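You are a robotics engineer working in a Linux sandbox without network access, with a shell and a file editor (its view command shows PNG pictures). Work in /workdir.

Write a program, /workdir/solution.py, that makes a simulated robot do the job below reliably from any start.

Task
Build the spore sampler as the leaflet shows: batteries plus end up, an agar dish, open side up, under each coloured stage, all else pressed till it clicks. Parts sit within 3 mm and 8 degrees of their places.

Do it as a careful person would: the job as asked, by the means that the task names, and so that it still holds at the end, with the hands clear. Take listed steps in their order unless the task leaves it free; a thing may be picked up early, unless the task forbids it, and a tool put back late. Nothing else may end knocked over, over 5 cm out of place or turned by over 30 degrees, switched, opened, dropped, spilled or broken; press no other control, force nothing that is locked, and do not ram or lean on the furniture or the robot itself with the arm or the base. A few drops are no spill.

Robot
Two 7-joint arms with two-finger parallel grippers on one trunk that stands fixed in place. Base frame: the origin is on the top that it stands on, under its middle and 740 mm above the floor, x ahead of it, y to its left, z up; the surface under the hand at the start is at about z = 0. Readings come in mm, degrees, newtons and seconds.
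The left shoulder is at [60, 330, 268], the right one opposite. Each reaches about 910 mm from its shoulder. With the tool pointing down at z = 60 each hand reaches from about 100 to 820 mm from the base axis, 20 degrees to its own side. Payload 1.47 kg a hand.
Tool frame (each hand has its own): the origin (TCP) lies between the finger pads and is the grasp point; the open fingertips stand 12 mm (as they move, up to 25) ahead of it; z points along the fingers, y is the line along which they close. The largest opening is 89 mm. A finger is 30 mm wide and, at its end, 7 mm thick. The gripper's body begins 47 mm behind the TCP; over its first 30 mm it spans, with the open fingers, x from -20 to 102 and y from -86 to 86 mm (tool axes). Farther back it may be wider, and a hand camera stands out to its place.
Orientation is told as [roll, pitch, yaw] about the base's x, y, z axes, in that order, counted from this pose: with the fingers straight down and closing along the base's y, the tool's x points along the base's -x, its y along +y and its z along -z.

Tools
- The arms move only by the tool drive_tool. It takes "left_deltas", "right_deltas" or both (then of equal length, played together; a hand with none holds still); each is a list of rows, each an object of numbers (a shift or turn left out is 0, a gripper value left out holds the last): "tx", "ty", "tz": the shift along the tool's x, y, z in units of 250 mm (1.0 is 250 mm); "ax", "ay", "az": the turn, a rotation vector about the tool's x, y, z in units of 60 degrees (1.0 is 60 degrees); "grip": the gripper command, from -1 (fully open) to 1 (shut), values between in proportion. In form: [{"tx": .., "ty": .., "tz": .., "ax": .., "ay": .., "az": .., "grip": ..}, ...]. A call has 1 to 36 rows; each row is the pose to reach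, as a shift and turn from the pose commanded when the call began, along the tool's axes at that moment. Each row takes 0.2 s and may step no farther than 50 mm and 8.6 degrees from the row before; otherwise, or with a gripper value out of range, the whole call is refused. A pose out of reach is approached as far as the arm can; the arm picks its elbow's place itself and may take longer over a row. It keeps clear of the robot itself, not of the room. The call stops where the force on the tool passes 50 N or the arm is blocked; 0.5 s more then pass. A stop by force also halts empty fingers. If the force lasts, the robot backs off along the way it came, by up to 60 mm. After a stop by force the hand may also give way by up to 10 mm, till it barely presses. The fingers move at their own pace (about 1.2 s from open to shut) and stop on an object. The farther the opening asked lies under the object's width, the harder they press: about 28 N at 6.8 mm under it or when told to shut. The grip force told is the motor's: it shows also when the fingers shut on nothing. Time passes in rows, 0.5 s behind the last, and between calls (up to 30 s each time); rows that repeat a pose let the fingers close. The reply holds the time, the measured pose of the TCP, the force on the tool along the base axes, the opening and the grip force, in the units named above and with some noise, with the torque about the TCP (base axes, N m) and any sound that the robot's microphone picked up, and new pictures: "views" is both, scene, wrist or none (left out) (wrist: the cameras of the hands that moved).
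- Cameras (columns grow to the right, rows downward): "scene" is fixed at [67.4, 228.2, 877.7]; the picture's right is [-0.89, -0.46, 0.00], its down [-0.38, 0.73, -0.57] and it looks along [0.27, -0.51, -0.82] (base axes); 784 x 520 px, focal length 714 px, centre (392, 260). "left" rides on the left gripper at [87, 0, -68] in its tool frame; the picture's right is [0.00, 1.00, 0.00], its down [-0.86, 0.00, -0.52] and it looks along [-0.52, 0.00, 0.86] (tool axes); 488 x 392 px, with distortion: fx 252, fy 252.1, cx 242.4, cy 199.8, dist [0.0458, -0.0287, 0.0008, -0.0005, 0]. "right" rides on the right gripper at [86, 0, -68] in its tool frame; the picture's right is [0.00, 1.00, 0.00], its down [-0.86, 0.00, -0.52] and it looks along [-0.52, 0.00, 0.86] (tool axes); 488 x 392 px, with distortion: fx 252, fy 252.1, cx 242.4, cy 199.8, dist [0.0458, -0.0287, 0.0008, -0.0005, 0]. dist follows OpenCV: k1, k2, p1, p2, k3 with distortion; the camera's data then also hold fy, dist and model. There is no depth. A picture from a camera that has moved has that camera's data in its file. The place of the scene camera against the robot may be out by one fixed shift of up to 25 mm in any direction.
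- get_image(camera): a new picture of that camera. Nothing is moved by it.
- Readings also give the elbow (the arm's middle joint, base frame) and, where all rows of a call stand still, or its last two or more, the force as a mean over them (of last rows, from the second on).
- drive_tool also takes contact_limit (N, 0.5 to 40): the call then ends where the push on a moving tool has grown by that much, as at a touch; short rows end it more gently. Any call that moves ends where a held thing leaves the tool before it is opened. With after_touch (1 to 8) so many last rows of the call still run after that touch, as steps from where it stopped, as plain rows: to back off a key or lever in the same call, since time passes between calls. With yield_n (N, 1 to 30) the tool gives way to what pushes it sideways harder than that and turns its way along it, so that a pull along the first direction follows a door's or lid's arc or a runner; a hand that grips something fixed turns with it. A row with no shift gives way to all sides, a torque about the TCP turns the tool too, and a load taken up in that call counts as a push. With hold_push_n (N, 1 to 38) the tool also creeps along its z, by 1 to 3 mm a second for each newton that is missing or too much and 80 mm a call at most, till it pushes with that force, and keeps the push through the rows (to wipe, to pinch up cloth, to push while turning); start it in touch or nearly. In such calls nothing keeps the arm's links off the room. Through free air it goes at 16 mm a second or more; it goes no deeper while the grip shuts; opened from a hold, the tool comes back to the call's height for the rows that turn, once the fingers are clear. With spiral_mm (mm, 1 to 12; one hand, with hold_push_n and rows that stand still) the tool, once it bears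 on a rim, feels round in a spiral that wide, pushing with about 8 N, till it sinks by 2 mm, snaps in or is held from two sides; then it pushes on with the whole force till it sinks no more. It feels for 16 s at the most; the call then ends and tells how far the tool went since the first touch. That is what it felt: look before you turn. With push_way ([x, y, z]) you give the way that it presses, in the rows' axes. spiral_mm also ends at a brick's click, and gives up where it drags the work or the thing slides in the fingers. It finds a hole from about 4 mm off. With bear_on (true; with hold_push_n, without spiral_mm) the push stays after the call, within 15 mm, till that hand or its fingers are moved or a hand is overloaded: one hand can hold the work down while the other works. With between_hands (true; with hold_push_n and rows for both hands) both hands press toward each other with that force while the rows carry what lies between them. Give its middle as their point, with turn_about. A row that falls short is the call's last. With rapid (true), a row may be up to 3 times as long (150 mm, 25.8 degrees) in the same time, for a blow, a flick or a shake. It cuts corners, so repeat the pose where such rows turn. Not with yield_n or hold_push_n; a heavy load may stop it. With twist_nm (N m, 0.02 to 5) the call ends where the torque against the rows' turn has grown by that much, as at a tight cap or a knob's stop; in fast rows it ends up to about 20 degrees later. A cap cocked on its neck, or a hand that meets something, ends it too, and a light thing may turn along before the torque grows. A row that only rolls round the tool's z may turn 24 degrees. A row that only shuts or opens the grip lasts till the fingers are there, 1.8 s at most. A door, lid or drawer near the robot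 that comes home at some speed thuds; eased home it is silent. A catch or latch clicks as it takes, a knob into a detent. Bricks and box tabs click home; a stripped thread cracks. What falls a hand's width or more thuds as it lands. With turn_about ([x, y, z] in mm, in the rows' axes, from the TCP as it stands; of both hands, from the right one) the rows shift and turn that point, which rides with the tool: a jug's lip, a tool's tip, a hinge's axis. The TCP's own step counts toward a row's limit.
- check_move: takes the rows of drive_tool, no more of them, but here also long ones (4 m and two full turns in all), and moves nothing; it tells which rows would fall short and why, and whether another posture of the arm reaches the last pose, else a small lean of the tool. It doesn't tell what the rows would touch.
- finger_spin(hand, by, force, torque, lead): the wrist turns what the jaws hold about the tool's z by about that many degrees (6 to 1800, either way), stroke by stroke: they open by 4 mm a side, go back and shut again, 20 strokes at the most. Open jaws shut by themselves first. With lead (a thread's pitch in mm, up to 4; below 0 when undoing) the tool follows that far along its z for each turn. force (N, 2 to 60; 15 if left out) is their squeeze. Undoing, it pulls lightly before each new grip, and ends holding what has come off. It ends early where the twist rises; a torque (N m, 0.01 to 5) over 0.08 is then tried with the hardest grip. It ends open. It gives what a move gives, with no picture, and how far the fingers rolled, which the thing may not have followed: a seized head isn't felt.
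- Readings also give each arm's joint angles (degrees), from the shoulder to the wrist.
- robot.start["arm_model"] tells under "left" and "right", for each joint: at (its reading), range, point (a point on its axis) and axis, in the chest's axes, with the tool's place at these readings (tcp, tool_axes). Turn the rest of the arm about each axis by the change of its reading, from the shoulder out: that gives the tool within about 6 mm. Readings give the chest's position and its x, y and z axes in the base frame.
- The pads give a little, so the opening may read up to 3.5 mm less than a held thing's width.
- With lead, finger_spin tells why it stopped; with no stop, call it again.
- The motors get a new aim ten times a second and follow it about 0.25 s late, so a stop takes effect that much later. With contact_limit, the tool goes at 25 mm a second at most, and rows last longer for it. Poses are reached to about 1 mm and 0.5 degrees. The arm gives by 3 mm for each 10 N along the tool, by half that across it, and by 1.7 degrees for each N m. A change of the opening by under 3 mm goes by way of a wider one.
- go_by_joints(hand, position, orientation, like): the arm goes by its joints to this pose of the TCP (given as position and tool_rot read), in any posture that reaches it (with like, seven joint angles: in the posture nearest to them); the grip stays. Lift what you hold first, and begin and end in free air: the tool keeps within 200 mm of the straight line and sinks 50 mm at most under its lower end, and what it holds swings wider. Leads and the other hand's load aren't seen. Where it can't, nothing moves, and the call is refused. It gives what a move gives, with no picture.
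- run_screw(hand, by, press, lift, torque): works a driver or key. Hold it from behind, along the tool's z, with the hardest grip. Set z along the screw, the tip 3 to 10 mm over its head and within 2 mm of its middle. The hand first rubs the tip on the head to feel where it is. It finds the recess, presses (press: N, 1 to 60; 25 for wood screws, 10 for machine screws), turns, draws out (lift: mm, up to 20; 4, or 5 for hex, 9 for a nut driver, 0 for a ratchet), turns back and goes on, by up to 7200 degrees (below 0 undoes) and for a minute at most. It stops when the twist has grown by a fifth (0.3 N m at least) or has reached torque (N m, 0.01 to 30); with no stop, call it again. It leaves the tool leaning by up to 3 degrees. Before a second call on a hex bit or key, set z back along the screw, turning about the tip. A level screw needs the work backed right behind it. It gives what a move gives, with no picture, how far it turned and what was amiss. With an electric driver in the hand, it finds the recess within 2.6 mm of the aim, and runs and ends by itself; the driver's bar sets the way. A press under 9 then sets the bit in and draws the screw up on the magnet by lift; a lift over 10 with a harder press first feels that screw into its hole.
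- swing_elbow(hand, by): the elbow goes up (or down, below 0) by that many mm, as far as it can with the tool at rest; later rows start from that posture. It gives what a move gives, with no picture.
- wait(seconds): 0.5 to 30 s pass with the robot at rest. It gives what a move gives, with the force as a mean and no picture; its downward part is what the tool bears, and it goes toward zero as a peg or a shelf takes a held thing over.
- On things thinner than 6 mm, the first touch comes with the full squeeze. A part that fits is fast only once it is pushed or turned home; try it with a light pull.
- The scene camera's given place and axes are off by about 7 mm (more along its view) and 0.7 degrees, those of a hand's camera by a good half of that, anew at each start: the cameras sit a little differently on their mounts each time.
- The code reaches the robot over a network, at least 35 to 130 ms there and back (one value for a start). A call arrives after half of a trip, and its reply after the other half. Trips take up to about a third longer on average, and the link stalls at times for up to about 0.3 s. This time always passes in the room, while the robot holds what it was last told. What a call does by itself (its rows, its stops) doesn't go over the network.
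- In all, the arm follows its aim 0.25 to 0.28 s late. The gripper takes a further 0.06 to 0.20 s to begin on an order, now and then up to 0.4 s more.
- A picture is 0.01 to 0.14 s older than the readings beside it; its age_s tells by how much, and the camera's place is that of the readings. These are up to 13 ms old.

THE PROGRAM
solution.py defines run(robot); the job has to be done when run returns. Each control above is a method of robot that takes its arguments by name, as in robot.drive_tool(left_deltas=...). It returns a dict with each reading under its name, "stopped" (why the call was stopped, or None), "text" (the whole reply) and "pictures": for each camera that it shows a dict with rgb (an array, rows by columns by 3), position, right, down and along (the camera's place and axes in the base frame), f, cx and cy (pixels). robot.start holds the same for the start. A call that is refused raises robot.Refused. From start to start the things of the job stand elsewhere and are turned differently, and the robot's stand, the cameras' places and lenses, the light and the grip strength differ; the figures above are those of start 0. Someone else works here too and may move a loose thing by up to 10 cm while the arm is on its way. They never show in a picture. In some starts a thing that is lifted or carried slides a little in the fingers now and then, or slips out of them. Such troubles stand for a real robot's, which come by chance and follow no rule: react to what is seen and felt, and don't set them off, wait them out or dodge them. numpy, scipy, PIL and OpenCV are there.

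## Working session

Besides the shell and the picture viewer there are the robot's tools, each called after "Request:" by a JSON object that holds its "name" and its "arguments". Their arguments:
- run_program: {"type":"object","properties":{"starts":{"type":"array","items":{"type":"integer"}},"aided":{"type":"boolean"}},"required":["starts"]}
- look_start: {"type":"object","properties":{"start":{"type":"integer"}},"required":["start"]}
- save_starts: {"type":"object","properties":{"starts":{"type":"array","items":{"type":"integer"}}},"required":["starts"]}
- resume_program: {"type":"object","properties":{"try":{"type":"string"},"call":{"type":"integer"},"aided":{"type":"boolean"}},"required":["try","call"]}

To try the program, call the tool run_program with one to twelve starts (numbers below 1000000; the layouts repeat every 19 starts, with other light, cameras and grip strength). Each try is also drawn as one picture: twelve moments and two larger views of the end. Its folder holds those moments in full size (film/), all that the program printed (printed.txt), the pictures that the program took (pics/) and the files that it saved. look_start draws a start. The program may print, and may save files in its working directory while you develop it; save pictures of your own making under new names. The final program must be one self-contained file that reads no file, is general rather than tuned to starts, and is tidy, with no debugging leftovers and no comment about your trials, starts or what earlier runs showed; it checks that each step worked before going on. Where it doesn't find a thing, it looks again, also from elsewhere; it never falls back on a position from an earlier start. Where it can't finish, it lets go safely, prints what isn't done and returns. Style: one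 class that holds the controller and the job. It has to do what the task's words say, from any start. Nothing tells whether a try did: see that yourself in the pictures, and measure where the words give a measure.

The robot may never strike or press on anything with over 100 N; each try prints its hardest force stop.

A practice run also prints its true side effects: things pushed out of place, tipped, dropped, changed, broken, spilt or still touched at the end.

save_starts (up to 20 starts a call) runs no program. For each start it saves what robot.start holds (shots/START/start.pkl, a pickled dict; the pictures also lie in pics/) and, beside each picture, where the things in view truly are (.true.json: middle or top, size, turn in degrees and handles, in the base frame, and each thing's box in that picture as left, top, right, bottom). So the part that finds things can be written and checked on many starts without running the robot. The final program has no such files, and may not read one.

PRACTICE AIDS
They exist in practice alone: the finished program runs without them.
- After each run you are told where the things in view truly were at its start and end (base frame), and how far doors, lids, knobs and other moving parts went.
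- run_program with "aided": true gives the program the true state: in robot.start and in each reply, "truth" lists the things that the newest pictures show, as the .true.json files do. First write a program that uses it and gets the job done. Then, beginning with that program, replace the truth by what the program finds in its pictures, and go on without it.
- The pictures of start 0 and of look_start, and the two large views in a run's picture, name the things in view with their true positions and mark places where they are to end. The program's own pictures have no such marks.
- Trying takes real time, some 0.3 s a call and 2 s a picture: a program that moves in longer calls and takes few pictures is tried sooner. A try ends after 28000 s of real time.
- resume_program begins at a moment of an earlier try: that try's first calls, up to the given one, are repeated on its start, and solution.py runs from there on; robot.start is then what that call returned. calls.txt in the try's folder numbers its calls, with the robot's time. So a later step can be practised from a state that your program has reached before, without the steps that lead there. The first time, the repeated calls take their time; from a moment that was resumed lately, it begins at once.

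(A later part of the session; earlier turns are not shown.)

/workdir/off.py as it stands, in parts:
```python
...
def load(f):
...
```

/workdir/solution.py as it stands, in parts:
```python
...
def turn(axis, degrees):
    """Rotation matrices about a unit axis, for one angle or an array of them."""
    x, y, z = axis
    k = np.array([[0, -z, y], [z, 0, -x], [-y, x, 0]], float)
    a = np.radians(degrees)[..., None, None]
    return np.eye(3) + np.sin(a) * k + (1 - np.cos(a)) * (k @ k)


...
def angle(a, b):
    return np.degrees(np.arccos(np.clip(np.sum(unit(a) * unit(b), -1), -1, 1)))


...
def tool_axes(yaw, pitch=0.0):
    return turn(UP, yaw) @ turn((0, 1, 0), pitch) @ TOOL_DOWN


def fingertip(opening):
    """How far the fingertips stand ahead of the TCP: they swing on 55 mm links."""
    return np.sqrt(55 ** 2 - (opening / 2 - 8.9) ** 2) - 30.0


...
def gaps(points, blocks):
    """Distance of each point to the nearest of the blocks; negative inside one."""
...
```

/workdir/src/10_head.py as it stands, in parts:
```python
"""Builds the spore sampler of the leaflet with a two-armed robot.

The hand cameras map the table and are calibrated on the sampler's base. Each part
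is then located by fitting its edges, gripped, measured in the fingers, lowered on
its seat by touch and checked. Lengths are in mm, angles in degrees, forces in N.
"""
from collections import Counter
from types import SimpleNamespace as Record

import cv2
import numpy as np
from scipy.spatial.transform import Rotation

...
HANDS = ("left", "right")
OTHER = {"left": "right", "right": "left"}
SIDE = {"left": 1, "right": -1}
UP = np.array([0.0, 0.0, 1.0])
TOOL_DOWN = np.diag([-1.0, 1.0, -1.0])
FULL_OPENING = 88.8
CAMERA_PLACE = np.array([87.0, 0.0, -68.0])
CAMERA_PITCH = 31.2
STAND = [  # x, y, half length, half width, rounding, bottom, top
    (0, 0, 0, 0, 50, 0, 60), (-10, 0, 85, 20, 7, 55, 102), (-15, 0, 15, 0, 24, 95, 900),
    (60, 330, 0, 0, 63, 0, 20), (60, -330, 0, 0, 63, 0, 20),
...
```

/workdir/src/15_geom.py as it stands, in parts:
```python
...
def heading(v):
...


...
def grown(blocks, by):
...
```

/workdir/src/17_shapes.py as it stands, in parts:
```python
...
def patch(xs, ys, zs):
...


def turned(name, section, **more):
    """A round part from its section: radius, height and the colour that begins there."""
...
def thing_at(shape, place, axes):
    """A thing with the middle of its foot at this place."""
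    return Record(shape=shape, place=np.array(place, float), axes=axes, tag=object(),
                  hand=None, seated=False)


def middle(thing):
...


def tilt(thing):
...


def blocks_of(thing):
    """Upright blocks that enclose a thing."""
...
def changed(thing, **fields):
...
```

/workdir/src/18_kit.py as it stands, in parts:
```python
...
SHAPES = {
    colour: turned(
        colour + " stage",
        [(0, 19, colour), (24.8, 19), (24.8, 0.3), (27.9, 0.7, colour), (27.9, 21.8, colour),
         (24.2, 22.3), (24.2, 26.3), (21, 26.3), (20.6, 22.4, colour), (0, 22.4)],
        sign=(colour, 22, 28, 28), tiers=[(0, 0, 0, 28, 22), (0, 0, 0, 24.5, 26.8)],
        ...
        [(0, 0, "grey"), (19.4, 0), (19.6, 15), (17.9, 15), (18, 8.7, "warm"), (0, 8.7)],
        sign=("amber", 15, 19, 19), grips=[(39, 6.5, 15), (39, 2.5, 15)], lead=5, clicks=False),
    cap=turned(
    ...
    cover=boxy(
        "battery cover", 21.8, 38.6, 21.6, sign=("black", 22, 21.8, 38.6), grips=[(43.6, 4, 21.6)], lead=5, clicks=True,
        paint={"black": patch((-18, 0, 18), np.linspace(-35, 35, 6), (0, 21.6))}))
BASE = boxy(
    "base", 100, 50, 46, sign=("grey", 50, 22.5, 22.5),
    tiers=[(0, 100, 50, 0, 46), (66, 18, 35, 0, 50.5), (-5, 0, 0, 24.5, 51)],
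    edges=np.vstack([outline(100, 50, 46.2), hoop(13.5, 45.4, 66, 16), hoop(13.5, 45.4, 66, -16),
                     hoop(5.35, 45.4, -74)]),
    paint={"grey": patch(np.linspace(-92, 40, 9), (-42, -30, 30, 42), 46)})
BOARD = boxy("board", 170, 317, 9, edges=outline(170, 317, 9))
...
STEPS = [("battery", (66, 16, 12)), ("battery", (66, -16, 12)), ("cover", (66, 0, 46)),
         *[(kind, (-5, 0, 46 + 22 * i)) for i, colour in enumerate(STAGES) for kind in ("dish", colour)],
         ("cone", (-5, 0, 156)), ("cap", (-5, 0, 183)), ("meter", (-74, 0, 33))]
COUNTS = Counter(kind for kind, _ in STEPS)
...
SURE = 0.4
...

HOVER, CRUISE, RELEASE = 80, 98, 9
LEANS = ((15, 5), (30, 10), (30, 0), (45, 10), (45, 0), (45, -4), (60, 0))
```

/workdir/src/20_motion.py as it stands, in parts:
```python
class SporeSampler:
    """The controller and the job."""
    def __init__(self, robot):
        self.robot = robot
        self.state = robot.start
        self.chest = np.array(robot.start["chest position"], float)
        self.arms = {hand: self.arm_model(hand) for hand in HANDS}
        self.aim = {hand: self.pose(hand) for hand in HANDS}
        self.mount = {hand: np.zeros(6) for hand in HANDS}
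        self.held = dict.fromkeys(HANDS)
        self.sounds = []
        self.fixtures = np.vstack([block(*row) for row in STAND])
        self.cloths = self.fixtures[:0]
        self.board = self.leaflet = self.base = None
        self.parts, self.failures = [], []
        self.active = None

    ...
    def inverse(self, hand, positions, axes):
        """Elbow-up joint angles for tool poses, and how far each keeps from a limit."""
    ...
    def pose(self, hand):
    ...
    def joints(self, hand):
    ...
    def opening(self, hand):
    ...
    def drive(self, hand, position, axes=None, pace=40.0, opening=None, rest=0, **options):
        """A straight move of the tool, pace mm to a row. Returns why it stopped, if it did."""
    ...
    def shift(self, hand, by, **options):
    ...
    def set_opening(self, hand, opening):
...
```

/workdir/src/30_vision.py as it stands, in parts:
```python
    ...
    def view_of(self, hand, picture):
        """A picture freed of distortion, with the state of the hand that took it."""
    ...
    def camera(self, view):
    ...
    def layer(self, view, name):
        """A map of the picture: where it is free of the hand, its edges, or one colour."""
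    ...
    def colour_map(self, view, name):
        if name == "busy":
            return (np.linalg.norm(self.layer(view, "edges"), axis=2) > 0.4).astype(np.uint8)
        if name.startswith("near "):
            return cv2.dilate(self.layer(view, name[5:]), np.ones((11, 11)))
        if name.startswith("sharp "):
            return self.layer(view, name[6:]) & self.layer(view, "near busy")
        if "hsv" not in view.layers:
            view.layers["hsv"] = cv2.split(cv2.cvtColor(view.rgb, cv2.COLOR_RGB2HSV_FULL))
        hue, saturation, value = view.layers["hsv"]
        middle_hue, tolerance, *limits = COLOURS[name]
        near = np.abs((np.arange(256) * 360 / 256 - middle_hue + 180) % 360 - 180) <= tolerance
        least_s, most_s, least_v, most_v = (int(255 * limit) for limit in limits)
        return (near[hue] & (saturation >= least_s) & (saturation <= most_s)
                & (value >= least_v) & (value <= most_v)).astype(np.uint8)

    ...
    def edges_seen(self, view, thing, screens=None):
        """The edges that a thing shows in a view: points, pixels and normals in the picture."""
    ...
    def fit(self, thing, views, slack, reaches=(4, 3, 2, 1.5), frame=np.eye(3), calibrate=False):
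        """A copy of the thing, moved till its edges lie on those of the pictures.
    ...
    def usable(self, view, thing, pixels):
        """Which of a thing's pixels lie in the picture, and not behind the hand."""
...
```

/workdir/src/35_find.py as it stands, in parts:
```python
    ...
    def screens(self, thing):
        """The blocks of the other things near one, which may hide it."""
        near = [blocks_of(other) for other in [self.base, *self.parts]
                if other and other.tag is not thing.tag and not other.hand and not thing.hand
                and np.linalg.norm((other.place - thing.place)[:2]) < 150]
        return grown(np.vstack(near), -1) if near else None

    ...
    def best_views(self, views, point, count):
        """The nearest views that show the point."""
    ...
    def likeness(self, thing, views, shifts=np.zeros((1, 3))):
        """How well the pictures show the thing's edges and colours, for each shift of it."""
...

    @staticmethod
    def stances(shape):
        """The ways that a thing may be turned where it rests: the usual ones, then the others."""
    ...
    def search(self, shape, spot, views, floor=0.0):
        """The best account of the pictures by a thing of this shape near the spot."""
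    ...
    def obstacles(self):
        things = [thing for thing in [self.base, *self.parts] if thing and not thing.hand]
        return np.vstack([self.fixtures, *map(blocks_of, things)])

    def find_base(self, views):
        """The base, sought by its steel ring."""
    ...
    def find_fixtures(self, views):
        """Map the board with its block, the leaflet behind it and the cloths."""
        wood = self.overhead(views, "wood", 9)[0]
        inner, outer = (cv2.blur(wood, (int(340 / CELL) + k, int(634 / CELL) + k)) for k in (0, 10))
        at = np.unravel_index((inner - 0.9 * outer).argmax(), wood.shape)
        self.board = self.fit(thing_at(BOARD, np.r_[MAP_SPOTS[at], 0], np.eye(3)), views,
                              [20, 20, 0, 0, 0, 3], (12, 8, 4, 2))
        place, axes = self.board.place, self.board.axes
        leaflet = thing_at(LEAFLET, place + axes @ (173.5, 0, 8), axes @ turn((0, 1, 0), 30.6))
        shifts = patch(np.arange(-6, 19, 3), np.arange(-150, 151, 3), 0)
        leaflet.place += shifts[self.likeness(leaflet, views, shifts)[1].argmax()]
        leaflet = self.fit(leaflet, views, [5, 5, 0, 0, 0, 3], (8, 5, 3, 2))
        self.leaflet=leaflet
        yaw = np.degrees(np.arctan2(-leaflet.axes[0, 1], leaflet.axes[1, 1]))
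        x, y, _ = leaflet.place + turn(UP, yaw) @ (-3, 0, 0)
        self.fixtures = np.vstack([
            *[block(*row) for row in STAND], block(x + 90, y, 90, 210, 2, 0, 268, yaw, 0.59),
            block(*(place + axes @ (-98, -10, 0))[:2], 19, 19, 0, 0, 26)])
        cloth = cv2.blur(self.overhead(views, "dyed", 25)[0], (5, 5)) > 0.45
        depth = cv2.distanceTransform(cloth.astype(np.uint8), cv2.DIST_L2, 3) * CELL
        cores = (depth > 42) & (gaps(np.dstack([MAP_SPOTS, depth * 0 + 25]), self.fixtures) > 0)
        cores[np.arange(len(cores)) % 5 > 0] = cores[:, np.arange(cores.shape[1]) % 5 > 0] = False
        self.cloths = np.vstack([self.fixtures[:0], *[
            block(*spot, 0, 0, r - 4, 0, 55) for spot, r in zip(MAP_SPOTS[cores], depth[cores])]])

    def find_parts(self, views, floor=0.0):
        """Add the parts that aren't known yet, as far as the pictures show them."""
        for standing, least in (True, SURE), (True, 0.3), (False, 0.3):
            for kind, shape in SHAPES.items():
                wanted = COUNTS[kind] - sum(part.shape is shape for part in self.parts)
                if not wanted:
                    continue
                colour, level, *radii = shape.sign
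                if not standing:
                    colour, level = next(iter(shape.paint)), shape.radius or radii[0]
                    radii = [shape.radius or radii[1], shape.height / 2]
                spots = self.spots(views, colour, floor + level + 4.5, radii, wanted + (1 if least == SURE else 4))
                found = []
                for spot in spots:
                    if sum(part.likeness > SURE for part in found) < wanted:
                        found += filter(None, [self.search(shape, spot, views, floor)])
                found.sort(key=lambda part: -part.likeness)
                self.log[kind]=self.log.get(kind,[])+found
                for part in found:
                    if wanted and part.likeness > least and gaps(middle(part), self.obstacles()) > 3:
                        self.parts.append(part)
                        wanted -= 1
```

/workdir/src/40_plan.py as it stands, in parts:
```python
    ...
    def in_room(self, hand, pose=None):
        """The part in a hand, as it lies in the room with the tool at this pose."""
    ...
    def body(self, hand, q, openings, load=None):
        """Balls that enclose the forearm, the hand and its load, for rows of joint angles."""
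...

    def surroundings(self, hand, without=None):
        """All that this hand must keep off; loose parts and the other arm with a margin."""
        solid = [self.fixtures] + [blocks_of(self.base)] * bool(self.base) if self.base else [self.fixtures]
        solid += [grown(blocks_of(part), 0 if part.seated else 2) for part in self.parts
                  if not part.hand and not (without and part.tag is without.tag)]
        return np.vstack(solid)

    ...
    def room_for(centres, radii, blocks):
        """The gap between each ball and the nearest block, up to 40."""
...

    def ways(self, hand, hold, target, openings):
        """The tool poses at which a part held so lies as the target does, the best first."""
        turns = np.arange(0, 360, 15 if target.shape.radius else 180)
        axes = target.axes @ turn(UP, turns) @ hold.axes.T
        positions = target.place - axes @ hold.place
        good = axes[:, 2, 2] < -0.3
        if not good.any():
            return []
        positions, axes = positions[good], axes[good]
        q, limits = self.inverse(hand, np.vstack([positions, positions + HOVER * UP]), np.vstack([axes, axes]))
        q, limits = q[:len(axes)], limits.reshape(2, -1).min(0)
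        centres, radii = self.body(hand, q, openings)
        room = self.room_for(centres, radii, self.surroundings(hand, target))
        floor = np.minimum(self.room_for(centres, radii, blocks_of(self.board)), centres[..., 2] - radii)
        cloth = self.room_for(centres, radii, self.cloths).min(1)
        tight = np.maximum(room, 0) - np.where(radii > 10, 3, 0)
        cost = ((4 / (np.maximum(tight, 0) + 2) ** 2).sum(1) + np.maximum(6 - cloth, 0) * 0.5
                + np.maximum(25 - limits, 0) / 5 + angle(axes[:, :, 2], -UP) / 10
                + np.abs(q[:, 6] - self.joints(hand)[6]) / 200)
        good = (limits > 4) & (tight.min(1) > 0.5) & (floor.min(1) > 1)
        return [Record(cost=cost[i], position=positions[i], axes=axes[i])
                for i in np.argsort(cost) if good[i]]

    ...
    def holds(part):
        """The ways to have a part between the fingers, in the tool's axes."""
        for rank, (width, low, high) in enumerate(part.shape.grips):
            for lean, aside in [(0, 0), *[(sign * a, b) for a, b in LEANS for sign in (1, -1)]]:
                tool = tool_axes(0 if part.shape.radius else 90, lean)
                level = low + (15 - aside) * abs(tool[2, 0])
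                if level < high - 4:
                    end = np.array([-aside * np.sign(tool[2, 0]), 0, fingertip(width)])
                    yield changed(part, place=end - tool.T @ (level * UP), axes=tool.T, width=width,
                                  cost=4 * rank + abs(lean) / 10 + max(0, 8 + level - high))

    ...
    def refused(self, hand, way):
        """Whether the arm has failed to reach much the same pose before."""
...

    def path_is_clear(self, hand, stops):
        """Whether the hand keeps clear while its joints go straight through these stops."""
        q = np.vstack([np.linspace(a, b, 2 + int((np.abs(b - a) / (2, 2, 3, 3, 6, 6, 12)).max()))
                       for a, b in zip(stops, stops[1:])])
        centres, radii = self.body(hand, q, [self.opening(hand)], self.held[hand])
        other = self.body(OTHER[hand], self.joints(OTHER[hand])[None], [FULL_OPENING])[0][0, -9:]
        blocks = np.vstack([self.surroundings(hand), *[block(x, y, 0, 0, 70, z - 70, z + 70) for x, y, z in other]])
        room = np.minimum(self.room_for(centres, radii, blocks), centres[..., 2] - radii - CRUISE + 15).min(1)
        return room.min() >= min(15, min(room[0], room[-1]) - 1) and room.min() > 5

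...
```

```bash
cd /workdir; df -h . | tail -1; du -sh runs; ls runs/009_start20/pics | head -5; cat runs/009_start20/calls.txt | head -12; python3 - <<'E'
import pickle,glob,numpy as np
s=pickle.load(open('shots/0/start.pkl','rb')); print(s['arm_model']['left']['range'])
for f in sorted(glob.glob('runs/0[01][089]_*/pics.pkl')):
    D=pickle.load(open(f,'rb'))
    if isinstance(D,list): continue
    seen={}
    for i,p in enumerate(D['pics']):
        for t in p['truth'] or []:
            seen.setdefault(t['name'],{}).setdefault(tuple(np.round(np.array(t['centre'])[:2]/6)),i)
    odd={k:v for k,v in seen.items() if len(v)>{'agar dish':5,'sampler battery':2}.get(k,1)}
    print(f.split('/')[1],np.round(D['start']['left_position']),np.round(D['start']['right_position']),odd)
E
tail -c 2500 runs/006_start2/printed.txt
```

```text
/dev/vda        252G  2.1G   80G   3% /
663M	runs
000_left.json
000_left.png
000_right.json
000_right.png
000_scene.json
1 1.0 s drive_tool
2 2.0 s drive_tool
3 3.6 s go_by_joints
4 10.2 s go_by_joints
5 10.3 s get_image
6 17.4 s go_by_joints
7 17.5 s get_image
8 19.2 s go_by_joints
9 19.3 s get_image
10 21.5 s go_by_joints
11 21.6 s get_image
12 23.6 s go_by_joints
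[[-175.0, 175.0], [-116.0, 118.0], [-175.0, 175.0], [-3.0, 181.0], [-175.0, 175.0], [-95.0, 178.0], [-175.0, 175.0]]
008_start0 [462. -34. 245.] [  68. -730.  283.] {}
008_start4 [368. 135. 331.] [ 369. -130.  333.] {}
009_start20 [463.  -6. 328.] [ 390. -365.  282.] {}
009_start21 [439. 145. 295.] [ 353. -169.  336.] {}
009_start22 [404. 226. 286.] [384. -76. 293.] {}
009_start24 [376. 110. 314.] [ 404. -225.  325.] {}
009_start25 [382.  84. 353.] [ 377. -269.  311.] {}
009_start26 [355. 297. 368.] [463.  -2. 366.] {}
009_start27 [463.  -9. 291.] [ 186. -710.  272.] {}
009_start28 [446. 122. 285.] [ 353. -169.  323.] {}
009_start29 [503. -10. 303.] [ 395. -504.  297.] {}
009_start30 [436. 157. 286.] [ 419. -196.  292.] {}
009_start31 [455. -86. 280.] [  68. -730.  310.] {}
009_start32 [367. 136. 324.] [ 362. -150.  320.] {}
010_start33 [317.  47. 374.] [ 387. -254.  339.] {}
010_start34 [462.  31. 356.] [ 447. -480.  325.] {}
010_start35 [454.  91. 271.] [ 391. -351.  329.] {}
010_start36 [317.  50. 374.] [ 351. -302.  364.] {}
010_start37 [318.  39. 366.] [ 342. -191.  347.] {}
02] w 38.8 24.2   
agar foot 77.4 [392.9, -74.2, 106.8] [0.0, 0.0, 45.0] F [0.7, -0.8, 0.8] T [-0.01, 0.02, -0.01] w 38.8 24.6   STOP
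   TRUTH [('agar dish', [393.0, -74.0, 85.0], [77.0, 92.0], 0, [39.0, 39.0, 15.0], -112.0)]
blue grip [469.1, 204.5, 34.3] [-0.1, 0.0, -90.0] F [0.2, 0.3, -0.8] T [0.01, -0.03, 0.04] w 55.8 24.4   
blue touch foot 77.4 [393.4, -75.2, 102.7] [0.1, 0.0, -20.2] F [1.8, -0.6, -1.9] T [-0.09, -0.01, 0.0] w 55.8 24.2 snap  STOP
 open [393.3, -75.2, 103.6] [0.1, 0.0, -20.2] F [0.1, -0.1, 0.7] T [-0.03, 0.0, -0.02] w 66.1 0.0   
   TRUTH [('blue jet stage', [393.0, -75.0, 91.0], [77.0, 104.0], 0, [56.0, 56.0, 27.0], -20.0)]
green grip [482.9, 114.3, 35.4] [0.2, 0.1, 0.0] F [-1.8, 0.6, 0.5] T [0.01, 0.0, 0.05] w 55.9 24.0   
green touch foot 100.4 [393.0, -75.3, 126.8] [0.1, 0.0, -20.0] F [0.0, 1.2, -0.5] T [0.0, 0.01, 0.01] w 55.9 24.4   STOP
 push foot 99.2 [392.7, -75.0, 125.6] [0.2, 0.1, -20.0] F [-0.8, 1.1, 3.7] T [0.07, 0.03, 0.0] w 55.9 24.6 snap  
 open [392.6, -74.9, 125.5] [0.1, 0.0, -20.0] F [0.2, -0.3, 0.2] T [0.04, 0.01, 0.01] w 66.0 0.1   
   TRUTH [('green jet stage', [393.0, -75.0, 113.0], [99.0, 126.0], 0, [56.0, 56.0, 27.0], -110.0)]
yellow grip [252.3, -7.6, 34.8] [-0.2, -0.3, -45.0] F [1.0, 0.4, 1.1] T [-0.02, 0.0, 0.02] w 56.2 24.3   
yellow touch foot 121.5 [393.1, -74.5, 147.3] [0.1, 0.0, -20.0] F [0.7, -1.1, -2.0] T [-0.11, 0.03, -0.03] w 56.2 24.7 snap, pop  STOP
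 open [393.3, -73.5, 148.4] [0.1, 0.0, -20.0] F [0.7, -0.5, -0.7] T [0.0, 0.02, -0.01] w 66.1 0.0   
   TRUTH [('yellow jet stage', [393.0, -74.0, 135.0], [121.0, 148.0], 0, [56.0, 56.0, 27.0], -157.0)]
red grip [212.2, 193.5, 34.3] [-0.2, -0.1, -45.0] F [-0.3, -1.0, -0.3] T [0.0, -0.02, 0.0] w 56.0 24.4   
red touch foot 143.6 [392.5, -75.2, 168.9] [0.1, -0.1, -20.0] F [1.5, -0.2, -1.8] T [-0.06, -0.08, 0.02] w 56.0 24.3 snap  STOP
 open [391.5, -74.7, 169.8] [0.1, -0.1, -20.0] F [-0.4, -0.3, 0.4] T [-0.02, 0.0, 0.01] w 65.9 0.1   
   TRUTH [('red jet stage', [393.0, -74.0, 157.0], [143.0, 170.0], 0, [56.0, 56.0, 27.0], -91.0)]
cone grip [166.4, 110.5, 61.0] [16.3, 0.0, -90.3] F [0.2, -0.4, 0.1] T [0.0, -0.02, -0.01] w 19.8 25.3   
cone touch foot 166.6 [393.1, -74.0, 222.6] [0.1, -0.1, -19.8] F [0.9, 0.5, -1.7] T [0.04, -0.05, -0.01] w 19.5 25.0 snap  STOP
 open [392.9, -75.0, 223.7] [0.1, -0.1, -19.8] F [0.4, 0.4, -0.1] T [0.01, 0.03, 0.0] w 31.0 0.0   
   TRUTH [('inlet cone', [393.0, -75.0, 186.0], [166.0, 206.0], 0, [56.0, 56.0, 40.0], -11.0)]
```

```bash
cd /workdir; cp -r src tmp/src_v0; python3 - <<'E'
import re
def sub(f,a,b,n=1):
    s=open(f).read(); assert a in s,(f,a); open(f,'w').write(s.replace(a,b) if n==0 else s.replace(a,b,n))
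sub('src/10_head.py','CAMERA_PITCH = 31.2\n','CAMERA_PITCH = 31.2\nCAMERA_AXIS = np.array([-0.518, 0.0, 0.855])\n')
sub('src/17_shapes.py','hand=None, seated=False)','hand=None, seated=False, inspected=False)')
sub('src/18_kit.py','grips=[(43.6, 4, 21.6)], lead=5, clicks=True,','grips=[(43.6, 4, 21.6), (77.2, 4, 21.6)], lead=5, clicks=True,')
sub('src/18_kit.py','grips=[(39, 6.5, 15), (39, 2.5, 15)]','grips=[(39, 7, 15), (39, 2.5, 15)]')
sub('src/18_kit.py','HOVER, CRUISE, RELEASE = 80, 98, 9\n','HOVER, CRUISE, RELEASE = 80, 98, 9\nATTEMPTS = 12\nROUND = ((-100, 0), (100, 0), (35, 25), (-155, 30), (-35, 0), (155, 0))\n')
sub('src/30_vision.py','''        if name.startswith("sharp "):
            return self.layer(view, name[6:]) & self.layer(view, "near busy")
''','')
sub('src/20_motion.py','self.board = self.leaflet = self.base = None','self.board = self.base = None')
s=open('src/35_find.py').read()
s=s.replace("        self.leaflet=leaflet\n","")
s=s.replace('''        near = [blocks_of(other) for other in [self.base, *self.parts]
                if other and other.tag is not thing.tag and not other.hand and not thing.hand
''','''        near = [blocks_of(other) for other in [self.base, *self.parts]
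                if other and other.tag is not thing.tag and not thing.hand
''')
s=s.replace('''        things = [thing for thing in [self.base, *self.parts] if thing and not thing.hand]
        return np.vstack([self.fixtures, *map(blocks_of, things)])
''','''        return np.vstack([self.fixtures, *map(blocks_of, filter(None, [self.base, *self.parts]))])
''')
s=s[:s.index('    def find_parts(')]+'''    def missing(self):
        """How many parts of each kind are at no known place."""
        known = self.parts + [part for part in self.held.values() if part]
        return COUNTS - Counter(kind for kind in SHAPES for part in known if part.shape is SHAPES[kind])

    def find_parts(self, views, floor=0.0):
        """Add the missing parts, as far as the pictures show them."""
        for thorough in False, True:
            for kind, wanted in self.missing().items():
                shape = SHAPES[kind]
                colour, level, *radii = shape.sign
                spots = self.spots(views, colour, floor + level + 4.5, radii, wanted + 1 + 2 * thorough)
                if thorough:
                    lying = shape.radius or radii[1], shape.height / 2
                    level = floor + (shape.radius or radii[0]) + 4.5
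                    spots += self.spots(views, next(iter(shape.paint)), level, lying, wanted + 3)
                found = []
                for spot in spots:
                    if thorough or sum(part.likeness > SURE for part in found) < wanted:
                        found += filter(None, [self.search(shape, spot, views, floor)])
                for part in sorted(found, key=lambda part: -part.likeness):
                    sure = part.likeness > SURE and tilt(part) < 40
                    if (kind in self.missing() and (sure or thorough and part.likeness > 0.3)
                            and gaps(middle(part), self.obstacles()) > 3):
                        self.parts.append(self.settled(part))

    def settled(self, part):
        """The part, set level on the ground if it is nearly so."""
        ground, rims = self.ground(part.place), part.place + part.shape.hull @ part.axes.T
        astride = len({self.ground(point) for point in rims[::max(1, len(rims) // 30)]}) > 1
        if tilt(part) < (4 if astride else 12) and abs(part.place[2] - ground) < 5:
            return changed(part, place=np.r_[middle(part)[:2], ground], axes=turn(UP, heading(part.axes[:, 0])))
        if part.shape.radius:
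            return changed(part, axes=turn(UP, heading(part.axes[:, 2])) @ turn((0, 1, 0), tilt(part)))
        return part

    def forget(self, part):
        self.parts = [other for other in self.parts if other.tag is not part.tag]

    def remember(self, part):
        self.forget(part)
        self.parts.append(part)
'''
open('src/35_find.py','w').write(s)
s=open('src/40_plan.py').read()
a=s.index('    def surroundings('); b=s.index('    @staticmethod\n    def room_for')
s=s[:a]+'''    def surroundings(self, without=None):
        """All that a hand must keep off; loose parts with a margin."""
        things = [thing for thing in [self.base, *self.parts]
                  if thing and not (without and thing.tag is without.tag)]
        return np.vstack([self.fixtures, *[
            grown(blocks_of(thing), 0 if thing.seated or thing is self.base else 2) for thing in things]])

'''+s[b:]
s=s.replace('self.surroundings(hand, target)','self.surroundings(target)').replace('self.surroundings(hand)','self.surroundings()')
s=s.replace('def ways(self, hand, hold, target, openings):','def ways(self, hand, hold, target, openings, least=0.5):')
s=s.replace('tight = np.maximum(room, 0) - np.where(radii > 10, 3, 0)','tight = room - np.where(radii > 10, 3, 0)')
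s=s.replace('(tight.min(1) > 0.5) & (floor.min(1) > 1)','(tight.min(1) > least) & (floor.min(1) > least + 0.5)')
s=s.replace('tool = tool_axes(0 if part.shape.radius else 90, lean)','tool = tool_axes(0 if rank else 90, lean)')
s=s.replace('''    def path_is_clear(''','''    def is_free(self, hand, position, axes):
        """Whether the arm can stand at this pose, well clear of everything."""
        q, limits = self.inverse(hand, position, axes)
        centres, radii = self.body(hand, q, [self.opening(hand)], self.held[hand])
        return (limits[0] > 2 and (centres[..., 2] - radii).min() > CRUISE - 8
                and self.room_for(centres, radii, self.surroundings()).min() > 20)

    def path_is_clear(''')
open('src/40_plan.py','w').write(s)
E
cat > src/50_look.py <<'E'

    # ------------------------------------------------------------------ looking round
    def park(self, hand):
        return self.travel(hand, np.array([100.0, SIDE[hand] * 660, 400]), tool_axes(SIDE[hand] * 20))

    def use(self, hand):
        """Make way for this hand: the other one goes to its own side."""
        if self.active != hand:
            self.park(OTHER[hand])
            self.active = hand

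    def look(self, hand, point, stands):
        """A list of one picture of the point, from the first stand (yaw, pitch, distance) in reach."""
        for yaw, pitch, distance in stands:
            axes = tool_axes(yaw, pitch)
            position = point - axes @ (CAMERA_PLACE + distance * CAMERA_AXIS)
            if self.is_free(hand, position, axes) and self.travel(hand, position, axes):
                return [self.snap(hand)]
        return []

    def look_round(self, hand, point, distance, count):
        """Pictures of a point from several sides."""
        self.use(hand)
        bearing = heading(point - self.arms[hand].shoulder)
        views = []
        for yaw, pitch in sorted(ROUND[:count], reverse=bool(self.joints(hand)[6] < 0)):
            views += self.look(hand, point, [(bearing + 180 + yaw, pitch + lean, distance + more)
                                             for more in (0, 60, 120) for lean in (0, 20, -15, 35)])
        return views

    def scan(self, hand, offset=0):
        """Pictures of this hand's side of the table, from above."""
        self.use(hand)
        ys = np.arange(500, -101, -200) if hand == "left" else np.arange(-700, -299, 200)
        stands = [(SIDE[hand] * yaw, CAMERA_PITCH, 350) for yaw in (0, -20, 20, 45)]
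        return [view for x, row in ((230, ys), (470, ys[::-1])) for y in row
                for view in self.look(hand, np.array([x - offset / 2, y + offset, 0]), stands)]

    def survey(self):
        """Find the base, calibrate the cameras on it, and map the table."""
        for hand in HANDS:
            self.drive(hand, np.r_[self.pose(hand)[0][:2], 360])
        views = []
        for offset in 0, 100, -60:
            views += self.scan("left", offset) + self.scan("right", offset)
            self.base = self.find_base(views)
            if self.base:
                break
        else:
            return False
        self.find_fixtures(views)
        for hand in HANDS[::-1]:
            views += self.look_round(hand, self.base.place + 46 * UP, 200, 6)
            own = [view for view in views if view.hand == hand]
            self.base = self.fit(self.base, own, [20, 20, 3, 0.1, 0.1, 10],
                                 (14, 10, 8, 6, 4, 3, 2, 1.5, 1.5), calibrate=True)
        for view in views:
            view.layers = {}
        self.find_fixtures(views)
        self.find_parts(views)
        return True

    def gone(self, part, views):
        """Whether the pictures show the place of a part, and no such part there."""
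        views = [view for view in self.best_views(views, middle(part), 2)
                 if np.linalg.norm(self.camera(view)[0] - part.place) < 420
                 and self.usable(view, part, self.edges_seen(view, part, self.screens(part))[1]).sum() > 30]
        shifts = patch(*[np.arange(-3, 3.1, 1.5)] * 2, 0)
        return bool(views) and max(self.likeness(part, [view], shifts)[0].max() for view in views) < 0.15

    def take_stock(self, views):
        """Strike off the parts that have left their places, and find the missing ones."""
        self.parts = [part for part in self.parts if part.seated or not self.gone(part, views)]
        known = len(self.parts)
        for floor in 0, self.base.place[2] + BASE.height:
            self.find_parts(views, floor)
        return self.parts[known:]

    def seek(self, point):
        """Look round a point for the missing parts, and over the whole table if they aren't there."""
        point = np.r_[point[:2], 20]
        near = [hand for hand in HANDS if np.linalg.norm(point - self.arms[hand].shoulder) < 680]
        hand = self.active if self.active in near else HANDS[int(point[1] < 0)]
        for part in self.take_stock(self.look_round(hand, point, 240, 4)):
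            part.inspected = np.linalg.norm(part.place - point) < 80
        for offset in 0, 100:
            if self.missing():
                self.take_stock(self.scan(self.active, offset) + self.scan(OTHER[self.active], offset))

    def lose(self, part):
        self.forget(part)
        self.seek(middle(part))

    # ------------------------------------------------------------------ close looks
    def sight(self, thing, view, slack):
        """The thing where one picture shows it, not far from where it was."""
        return self.judged(self.fit(thing, [view], slack, (7, 5, 3, 2, 1.5)), [view])

    def sight_held(self, hand, view):
        """Measure how the part lies in the fingers, where it may have slid or turned."""
        position, axes = self.pose(hand)
        part = self.in_room(hand)
        slack = [3, 0.7, 3, 1.5, 6, 1.5]
        best = self.judged(self.fit(part, [view], slack, (6, 4, 3, 2, 1.5), axes), [view])
        shifts = patch(np.arange(-15, 15.1, 1.5), 0, np.arange(-6, 15.1, 1.5)) @ axes.T
        pads = position + axes[:, 2] * (fingertip(part.width) - 6)
        guesses = []
        for pitch in range(-30, 31, 6):
            twist = turn(axes[:, 1], pitch)
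            guess = changed(part, place=pads + twist @ (part.place - pads), axes=twist @ part.axes)
            evidence = self.likeness(guess, [view], shifts)[1]
            guesses.append((evidence.max(), changed(guess, place=guess.place + shifts[evidence.argmax()])))
        for _, guess in sorted(guesses, key=lambda pair: -pair[0])[:2]:
            found = self.judged(self.fit(guess, [view], slack, (4, 3, 2, 1.5), axes), [view])
            best = found if found.evidence > 1.1 * best.evidence else best
        self.held[hand] = changed(best, place=(best.place - position) @ axes, axes=axes.T @ best.axes)

    def move_base(self, base):
        """Take the base, and all that is built on it, to be at a new place."""
        twist = base.axes @ self.base.axes.T
        self.parts = [changed(part, place=base.place + twist @ (part.place - self.base.place),
                              axes=twist @ part.axes) if part.seated else part for part in self.parts]
        self.base = base

    def seat_for(self, part, foot):
        """The part as it is to sit; in the stack, that is on the stage under it."""
        place = self.base.place + self.base.axes @ foot
        stages = [other for other in self.parts if other.seated and other.shape.tiers
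                  and np.linalg.norm((other.place - place)[:2]) < 10]
        place[:2] = stages[-1].place[:2] if stages else place[:2]
        return changed(part, place=place, axes=self.base.axes, seated=True, hand=None)
E
cat > src/60_job.py <<'E'

    # ------------------------------------------------------------------ gripping
    def pick_up(self, part, plan):
        """Grip a part as planned and lift it. Tells whether it is in the hand."""
        hand, way = plan.hand, plan.way
        position, axes = way.position, way.axes
        self.use(hand)
        if not self.travel(hand, position + HOVER * UP, axes):
            self.failures.append((hand, position, axes))
            return False
        self.set_opening(hand, plan.opening)
        above = max((part.place + part.shape.hull @ part.axes.T)[:, 2]) + 38 - position[2]
        for height in HOVER, np.clip(above, 20, HOVER - 10):
            if height < HOVER:
                self.drive(hand, position + height * UP, axes)
            view = self.snap(hand)
            seen = self.sight(part, view, [4, 4, 0.5, 0, 0, 4])
            others = [other for other in self.parts if not other.seated and other.tag is not part.tag
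                      and np.linalg.norm(other.place - part.place) < 200 and self.gone(other, [view])]
            if seen.likeness < 0.25 or others:
                for lost in others or [part]:
                    self.forget(lost)
                self.seek(middle(part))
                return False
            self.remember(seen)
            if np.linalg.norm(seen.place - part.place) > 4:
                return False
            axes = seen.axes @ part.axes.T @ axes
            position, part = seen.place - axes @ plan.hold.place, seen
        self.align(hand, position + height * UP, axes)
        self.shift(hand, -height * UP, pace=5, contact_limit=4)
        if self.pose(hand)[0][2] < position[2] + 2.5 and self.grip(hand, part, plan.hold.width):
            self.shift(hand, HOVER * UP, pace=20)
            return self.holding(hand)
        self.failures.append((hand, position, axes))
        self.set_opening(hand, plan.opening)
        self.shift(hand, HOVER * UP)
        self.lose(part)
        return False

    def align(self, hand, position, axes):
        """Go to a pose, and make up for what the arm misses it by."""
        self.drive(hand, position, axes, pace=20)
        for _ in range(2):
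            miss = position - self.pose(hand)[0]
            if 0.4 < np.linalg.norm(miss[:2]) < 5:
                self.shift(hand, miss)

    def grip(self, hand, part, width):
        """Shut the fingers. Tells whether they stopped on a thing of this width."""
        self.set_opening(hand, 0)
        if not width - 4.5 < self.opening(hand) < width + 2:
            return False
        position, axes = self.pose(hand)
        place, turned_by = (part.place - position) @ axes, axes.T @ part.axes
        place[1] -= (place + turned_by[:, 2] * part.shape.height / 2)[1]
        self.held[hand] = changed(part, place=place, axes=turned_by, hand=hand, width=width)
        self.forget(part)
        return True

    def holding(self, hand):
        """Whether the part is still in the fingers. If it isn't, it is sought."""
        if self.opening(hand) > self.held[hand].width - 6:
            return True
        place = self.in_room(hand).place
        self.held[hand] = None
        self.shift(hand, 40 * UP)
        self.set_opening(hand, 60)
        self.seek(place)
        return False

    # ------------------------------------------------------------------ placing
    def tool_for(self, hand, target):
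        """The tool's pose at which the held part lies as the target does."""
        axes = target.axes @ self.held[hand].axes.T
        return target.place - axes @ self.held[hand].place, axes

    def bring(self, hand, target, foot=None):
        """Bring the held part just over the target, by sight. Returns the target as it was seen."""
        width = self.held[hand].width
        ways = self.ways(hand, self.held[hand], target, (width, width + RELEASE), -1.5)
        way = next((way for way in ways[:5] if not self.refused(hand, way)), None)
        if not way:
            return None
        if not self.travel(hand, way.position + HOVER * UP, way.axes):
            if self.holding(hand):
                self.failures.append((hand, way.position, way.axes))
            return None
        spun = target.axes.T @ way.axes @ self.held[hand].axes
        for height in HOVER, target.shape.lead + 6:
            if not self.holding(hand):
                return None
            view = self.snap(hand)
            self.sight_held(hand, view)
            view.held = self.in_room(hand)
            if foot and height == HOVER:
                if not self.sight_seat(view, target):
                    return None
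                target = self.seat_for(target, foot)
            goal = changed(target, axes=target.axes @ spun)
            position, axes = self.tool_for(hand, goal)
            self.align(hand, position + (target.shape.lead + 6) * UP, axes)
        return goal if self.holding(hand) else None

    def sight_seat(self, view, target):
        """Measure the base, and the stage under the target. Tells whether the base was there."""
        base = self.sight(self.base, view, [3, 3, 0.3, 0, 0, 2])
        if base.likeness < 0.3:
            return False
        self.move_base(base)
        stages = [part for part in self.parts if part.seated and part.shape.tiers
                  and np.linalg.norm((part.place - target.place)[:2]) < 10]
        if stages:
            self.remember(self.sight(stages[-1], view, [0.5, 0.5, 0.2, 0, 0, 0]))
        return True

    def clicked(self):
        return self.sounds.count("snap") > self.sounds.count("pop")

    def height_over(self, hand, target):
        return self.in_room(hand).place[2] - target.place[2]

    def ease(self, hand, tare):
        """Give way to the force on the tool, so that nothing springs when the fingers open."""
        self.shift(hand, 0, rest=2)
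        force = self.force(hand) - tare
        if np.linalg.norm(force) > 1.5:
            self.shift(hand, np.clip(force * (0.2, 0.2, 0.3), -2, 2))

    def press(self, hand, target, tare):
        """Lower the held part by touch, and push it home. Tells whether it got there."""
        clicks = target.seated and target.shape.clicks
        for limit in (3, 6, 10, 15) if clicks else (3, 5):
            depth = max(self.height_over(hand, target), 0) + 2.5 + 0.4 * limit
            self.shift(hand, -depth * UP, pace=1.5 if limit == 3 else 1, contact_limit=limit)
            if self.opening(hand) < self.held[hand].width - 6:
                return False
            self.ease(hand, tare)
            if self.clicked() if clicks else self.height_over(hand, target) < 2.2:
                return True
        return clicks and self.height_over(hand, target) < 2.2 and self.is_fast(hand, tare)

    def is_fast(self, hand, tare):
        """Whether the held part stands a light pull."""
        self.shift(hand, 2 * UP, rest=2)
        pull = tare[2] - self.force(hand)[2]
        self.shift(hand, -2 * UP)
        return pull > 2.5

    def put(self, hand, target, foot=None):
        """Put the held part at the target, and let it go there. Tells whether that worked."""
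        target = self.bring(hand, target, foot)
        if not target:
            return False
        self.shift(hand, 0, rest=2)
        tare, width = self.force(hand), self.held[hand].width
        for _ in range(3):
            if not self.press(hand, target, tare):
                self.shift(hand, (target.shape.lead + 20) * UP, pace=5)
                self.holding(hand)
                return False
            pops = self.sounds.count("pop")
            self.set_opening(hand, width + RELEASE)
            if self.sounds.count("pop") == pops:
                break
            self.set_opening(hand, 0)
        self.set_opening(hand, width + RELEASE) if self.opening(hand) < width + 3 else None
        self.held[hand] = None
        self.remember(target)
        self.shift(hand, 60 * UP, pace=15)
        return True

    def free_spots(self, part):
        """Places on the board where the part can stand by itself."""
        spots = patch(np.arange(-120, 121, 30), np.arange(-270, 271, 30), BOARD.height)
        spots = self.board.place + spots @ self.board.axes.T
        room = gaps(spots + 5 * UP, np.vstack([self.surroundings(part), self.cloths]))
        cost = np.linalg.norm(spots - part.place, axis=1) / 10 - np.minimum(room, 80)
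        return [changed(part, place=spots[i], axes=np.eye(3), hand=None, seated=False, inspected=False)
                for i in np.argsort(cost)[:8] if room[i] > 45]

    def set_aside(self, hand):
        """Put the held part down on a free spot."""
        for spot in self.free_spots(self.in_room(hand)):
            if not self.held[hand] or self.put(hand, spot):
                return

    # ------------------------------------------------------------------ the job
    def sits(self, hand, part):
        """Whether the part is seen on its seat, from where the hand is or else from all round."""
        for views in lambda: [self.snap(hand)], lambda: self.look_round(hand, middle(part), 200, 3):
            views = views()
            seen = self.judged(self.fit(part, views, [2, 2, 1.5, 3, 3, 3], (6, 4, 3, 2, 1.5)), views)
            if seen.likeness > 0.15 and np.linalg.norm(seen.place - part.place) < 3 and tilt(seen) < 7:
                return True
        return False

    def install(self, kind, foot):
        """One step of the leaflet. Tells whether the part ended on its seat."""
        self.failures = []
        for _ in range(ATTEMPTS):
            loose = [part for part in self.parts if part.shape is SHAPES[kind] and not part.seated]
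            if not loose:
                self.seek(self.base.place)
                if kind in self.missing():
                    return False
                continue
            part = min(loose, key=lambda part: np.linalg.norm(part.place - self.base.place))
            if tilt(part) > 1 and not part.inspected:
                self.lose(part)
                continue
            seat = self.seat_for(part, foot)
            plan = self.plan_grip(part, [seat]) or self.plan_grip(part, self.free_spots(part))
            if not plan:
                self.failures = []
                self.lose(part)
            elif self.pick_up(part, plan):
                hand, self.sounds = plan.hand, []
                for _ in range(3 if plan.target.seated else 0):
                    if self.held[hand] and self.put(hand, self.seat_for(part, foot), foot):
                        if self.sits(hand, self.parts[-1]):
                            return True
                        self.lose(self.parts[-1])
                if self.held[hand] and not plan.target.seated:
                    self.put(hand, plan.target)
                if self.held[hand]:
                    self.set_aside(hand)
                if self.held[hand]:
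                    return False
        return False

    def build(self):
        """Do the leaflet's steps in their order, and say what is left undone."""
        done = 0
        if self.survey():
            if self.missing():
                self.seek(self.base.place)
            while done < len(STEPS) and self.install(*STEPS[done]):
                done += 1
        for hand in HANDS:
            self.park(hand)
        left = ", ".join(SHAPES[kind].name for kind, _ in STEPS[done:])
        print(f"Not fitted: {left}." if left else "The spore sampler is built.")


def run(robot):
    SporeSampler(robot).build()
E
cat > dev_tail.py <<'E'


import pickle, time, traceback
np.set_printoptions(precision=1, suppress=True, linewidth=200)
def _r(v): return np.round(np.asarray(v,float),1).tolist()
class Dev(SporeSampler):
    def __init__(s, robot):
        s.meta=[]; s.truth=robot.start.get('truth'); s.ncall=0; s.lines=[]; s.t=0; s.brief=[]; s.slips=0
        super().__init__(robot)
    def say(s,*a,brief=False):
        line='%d %.0fs '%(s.ncall,s.t)+' '.join(str(x) for x in a); s.lines.append(line)
        if brief: s.brief.append(line)
    def take(s, reply):
        s.ncall+=1; s.t=reply.get('t',0); st=super().take(reply); h=s.active or 'left'
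        if reply.get('heard') or (st and 'contact' not in str(st) and 'push' not in str(st)):
            s.say('  EV',reply.get('heard'),'|',str(st)[:110],'w',s.opening(h),brief=bool(reply.get('heard') not in ('snap',None,'') or (st and not s.quiet)))
        elif st: s.say('  stop',str(st)[:60],_r(s.pose(h)[0]))
        return st
    quiet=False
    def go(s,hand,position,axes,q):
        n=s.ncall; r=super().go(hand,position,axes,q)
        if r and n==s.ncall: s.ncall+=1; s.say('GO refused',hand,_r(position),r[:200],brief=True)
        return r
    def travel(s,hand,position,axes):
        t=time.process_time(); r=super().travel(hand,position,axes); t=time.process_time()-t
        if not r or t>2: s.say('travel',r,hand,_r(s.aim[hand][0]),'->',_r(position),'cpu %.1f'%t,brief=not r)
        return r
    def snap(s, hand):
        o=s.robot.get_image(camera=hand); s.ncall+=1; p=o['pictures'][hand]; s.truth=o.get('truth')
        v=s.view_of(hand,p); v.n=len(s.meta); v.truth=s.truth
        s.meta.append(dict(call=s.ncall,jpg=cv2.imencode('.png',v.rgb)[1],view={k:x for k,x in vars(v).items() if k not in('rgb','layers','held')},
            held=v.held and s.dump(v.held),mount={h:m.copy() for h,m in s.mount.items()},parts=[s.dump(p) for p in s.parts],base=s.base and s.dump(s.base),
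            board=s.board and s.dump(s.board),fixtures=s.fixtures,cloths=s.cloths))
        return v
    def dump(s,t): return {k:(x.name if k=='shape' else id(x) if k=='tag' else x) for k,x in vars(t).items()}
    def err(s,t,truth=None):
        key=t.shape.name.split()[0] if t.shape.name!='battery' else 'sampler battery'
        key={'battery':'cover'}.get(key,key)
        c=[u for u in (truth or s.truth or []) if key in u['name']]
        if not c: return ''
        m=t.place+t.axes[:,2]*(25.5 if t.shape is BASE else 13.5 if 'stage' in t.shape.name else t.shape.height/2)
        u=min(c,key=lambda u:np.linalg.norm(m-u['centre']))
        return 'ERR%s tilt%s'%(_r(m-u['centre']),u['tilt'])
    def desc(s,t): return '%s %s tilt %.1f like %.2f match %.2f %s'%(t.shape.name,_r(t.place),tilt(t),getattr(t,'likeness',-1),getattr(t,'match',-1),s.err(t))
    def survey(s):
        r=super().survey()
        if r:
            s.say('survey base',_r(s.base.place),'yaw %.0f'%heading(s.base.axes[:,0]),'match %.2f'%s.base.match,'missing',dict(s.missing()),'cpu %.0f'%time.process_time(),brief=True)
            s.say('mounts',s.mount)
            for p in s.parts: s.say('  ',s.desc(p))
        return r
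    def install(s,kind,foot):
        s.say('== install',kind); r=super().install(kind,foot)
        if not r: s.say('FAILED',kind,brief=True)
        return r
    def plan_grip(s,part,targets,*a,**k):
        t=time.process_time(); p=super().plan_grip(part,targets,*a,**k)
        s.say('plan',part.shape.name,_r(part.place),'tilt %.0f'%tilt(part),p and '%s cost %.1f lean %.0f w %.0f open %.0f seat %s'%(p.hand,p.cost,angle(p.hold.axes[:,2],-UP),p.hold.width,p.opening,p.target.seated),'cpu %.1f'%(time.process_time()-t),brief=not p)
        return p
    def sight(s,thing,view,slack):
        r=super().sight(thing,view,slack); s.say('  sight v%d'%view.n,s.desc(r),'moved',_r(r.place-thing.place)); return r
    def sight_held(s,hand,view):
        a=s.held[hand]; super().sight_held(hand,view); b=s.held[hand]; d=b.place-a.place; an=angle(a.axes[:,2],b.axes[:,2])
        s.say('  held v%d'%view.n,s.desc(s.in_room(hand)),'change',_r(d),'%.1f deg'%an,brief=np.linalg.norm(d)>3 or an>5)
    def gone(s,part,views):
        r=super().gone(part,views)
        if r: s.say('  gone',[v.n for v in views],s.desc(part),brief=True)
        return r
    def seek(s,point):
        s.say('seek',_r(point),dict(s.missing()),brief=True); super().seek(point); s.say('seek done',dict(s.missing()),brief=bool(s.missing()))
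    def take_stock(s,views):
        t=time.process_time(); r=super().take_stock(views)
        for p in r: s.say('  found',[views[0].n,views[-1].n],s.desc(p),'cpu %.0f'%(time.process_time()-t),brief=True)
        return r
    def grip(s,hand,part,width):
        r=super().grip(hand,part,width); s.say('  grip',r,'w',s.opening(hand),'at',_r(s.pose(hand)[0]),brief=not r); return r
    def ease(s,hand,tare):
        z=s.in_room(hand).place; f=s.force(hand)-tare; super().ease(hand,tare)
        s.say('  touch foot',_r(z),'F',_r(f),'eased',_r(s.in_room(hand).place),'F',_r(s.force(hand)-tare),s.sounds)
    def press(s,hand,target,tare):
        s.say('  press to',_r(target.place),'from',_r(s.in_room(hand).place)); s.quiet=True; r=super().press(hand,target,tare); s.quiet=False
        s.say('  pressed',target.shape.name,r,'h %.1f'%s.height_over(hand,target),s.sounds,brief=not r); return r
    def is_fast(s,hand,tare):
        r=super().is_fast(hand,tare); s.say('  pull test',r,brief=True); return r
    def judged(s,thing,views):
        r=super().judged(thing,views); s.last=r; return r
    def sits(s,hand,part):
        n=len(s.meta); r=super().sits(hand,part); s.say('  sits',r,'v%d'%n,s.desc(s.last),'off',_r(s.last.place-part.place),brief=not r or len(s.meta)>n+1); return r
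def run(robot):
    s=Dev(robot)
    try: s.build()
    except BaseException: s.say(traceback.format_exc()[-900:],brief=True)
    open('log.txt','w').write('\n'.join(s.lines)+'\n')
    pickle.dump(dict(meta=s.meta,start={k:v for k,v in robot.start.items() if k!='pictures'}),open('meta.pkl','wb'))
    print('\n'.join(l[:170] for l in s.brief)[-1300:]); print('t %.0f calls %d pics %d cpu %.0f'%(s.t,s.ncall,len(s.meta),time.process_time()))
E
cat > build.sh <<'E'
#!/bin/sh
cd /workdir
if [ "$1" = final ]; then cat src/*.py > solution.py; else cat src/*.py dev_tail.py > solution.py; fi
python3 -m py_compile solution.py && wc -l solution.py
E
chmod +x build.sh; ./build.sh; python3 -m pyflakes solution.py 2>&1 | head
```

```text
1407 solution.py
python3.13: No module named pyflakes
```

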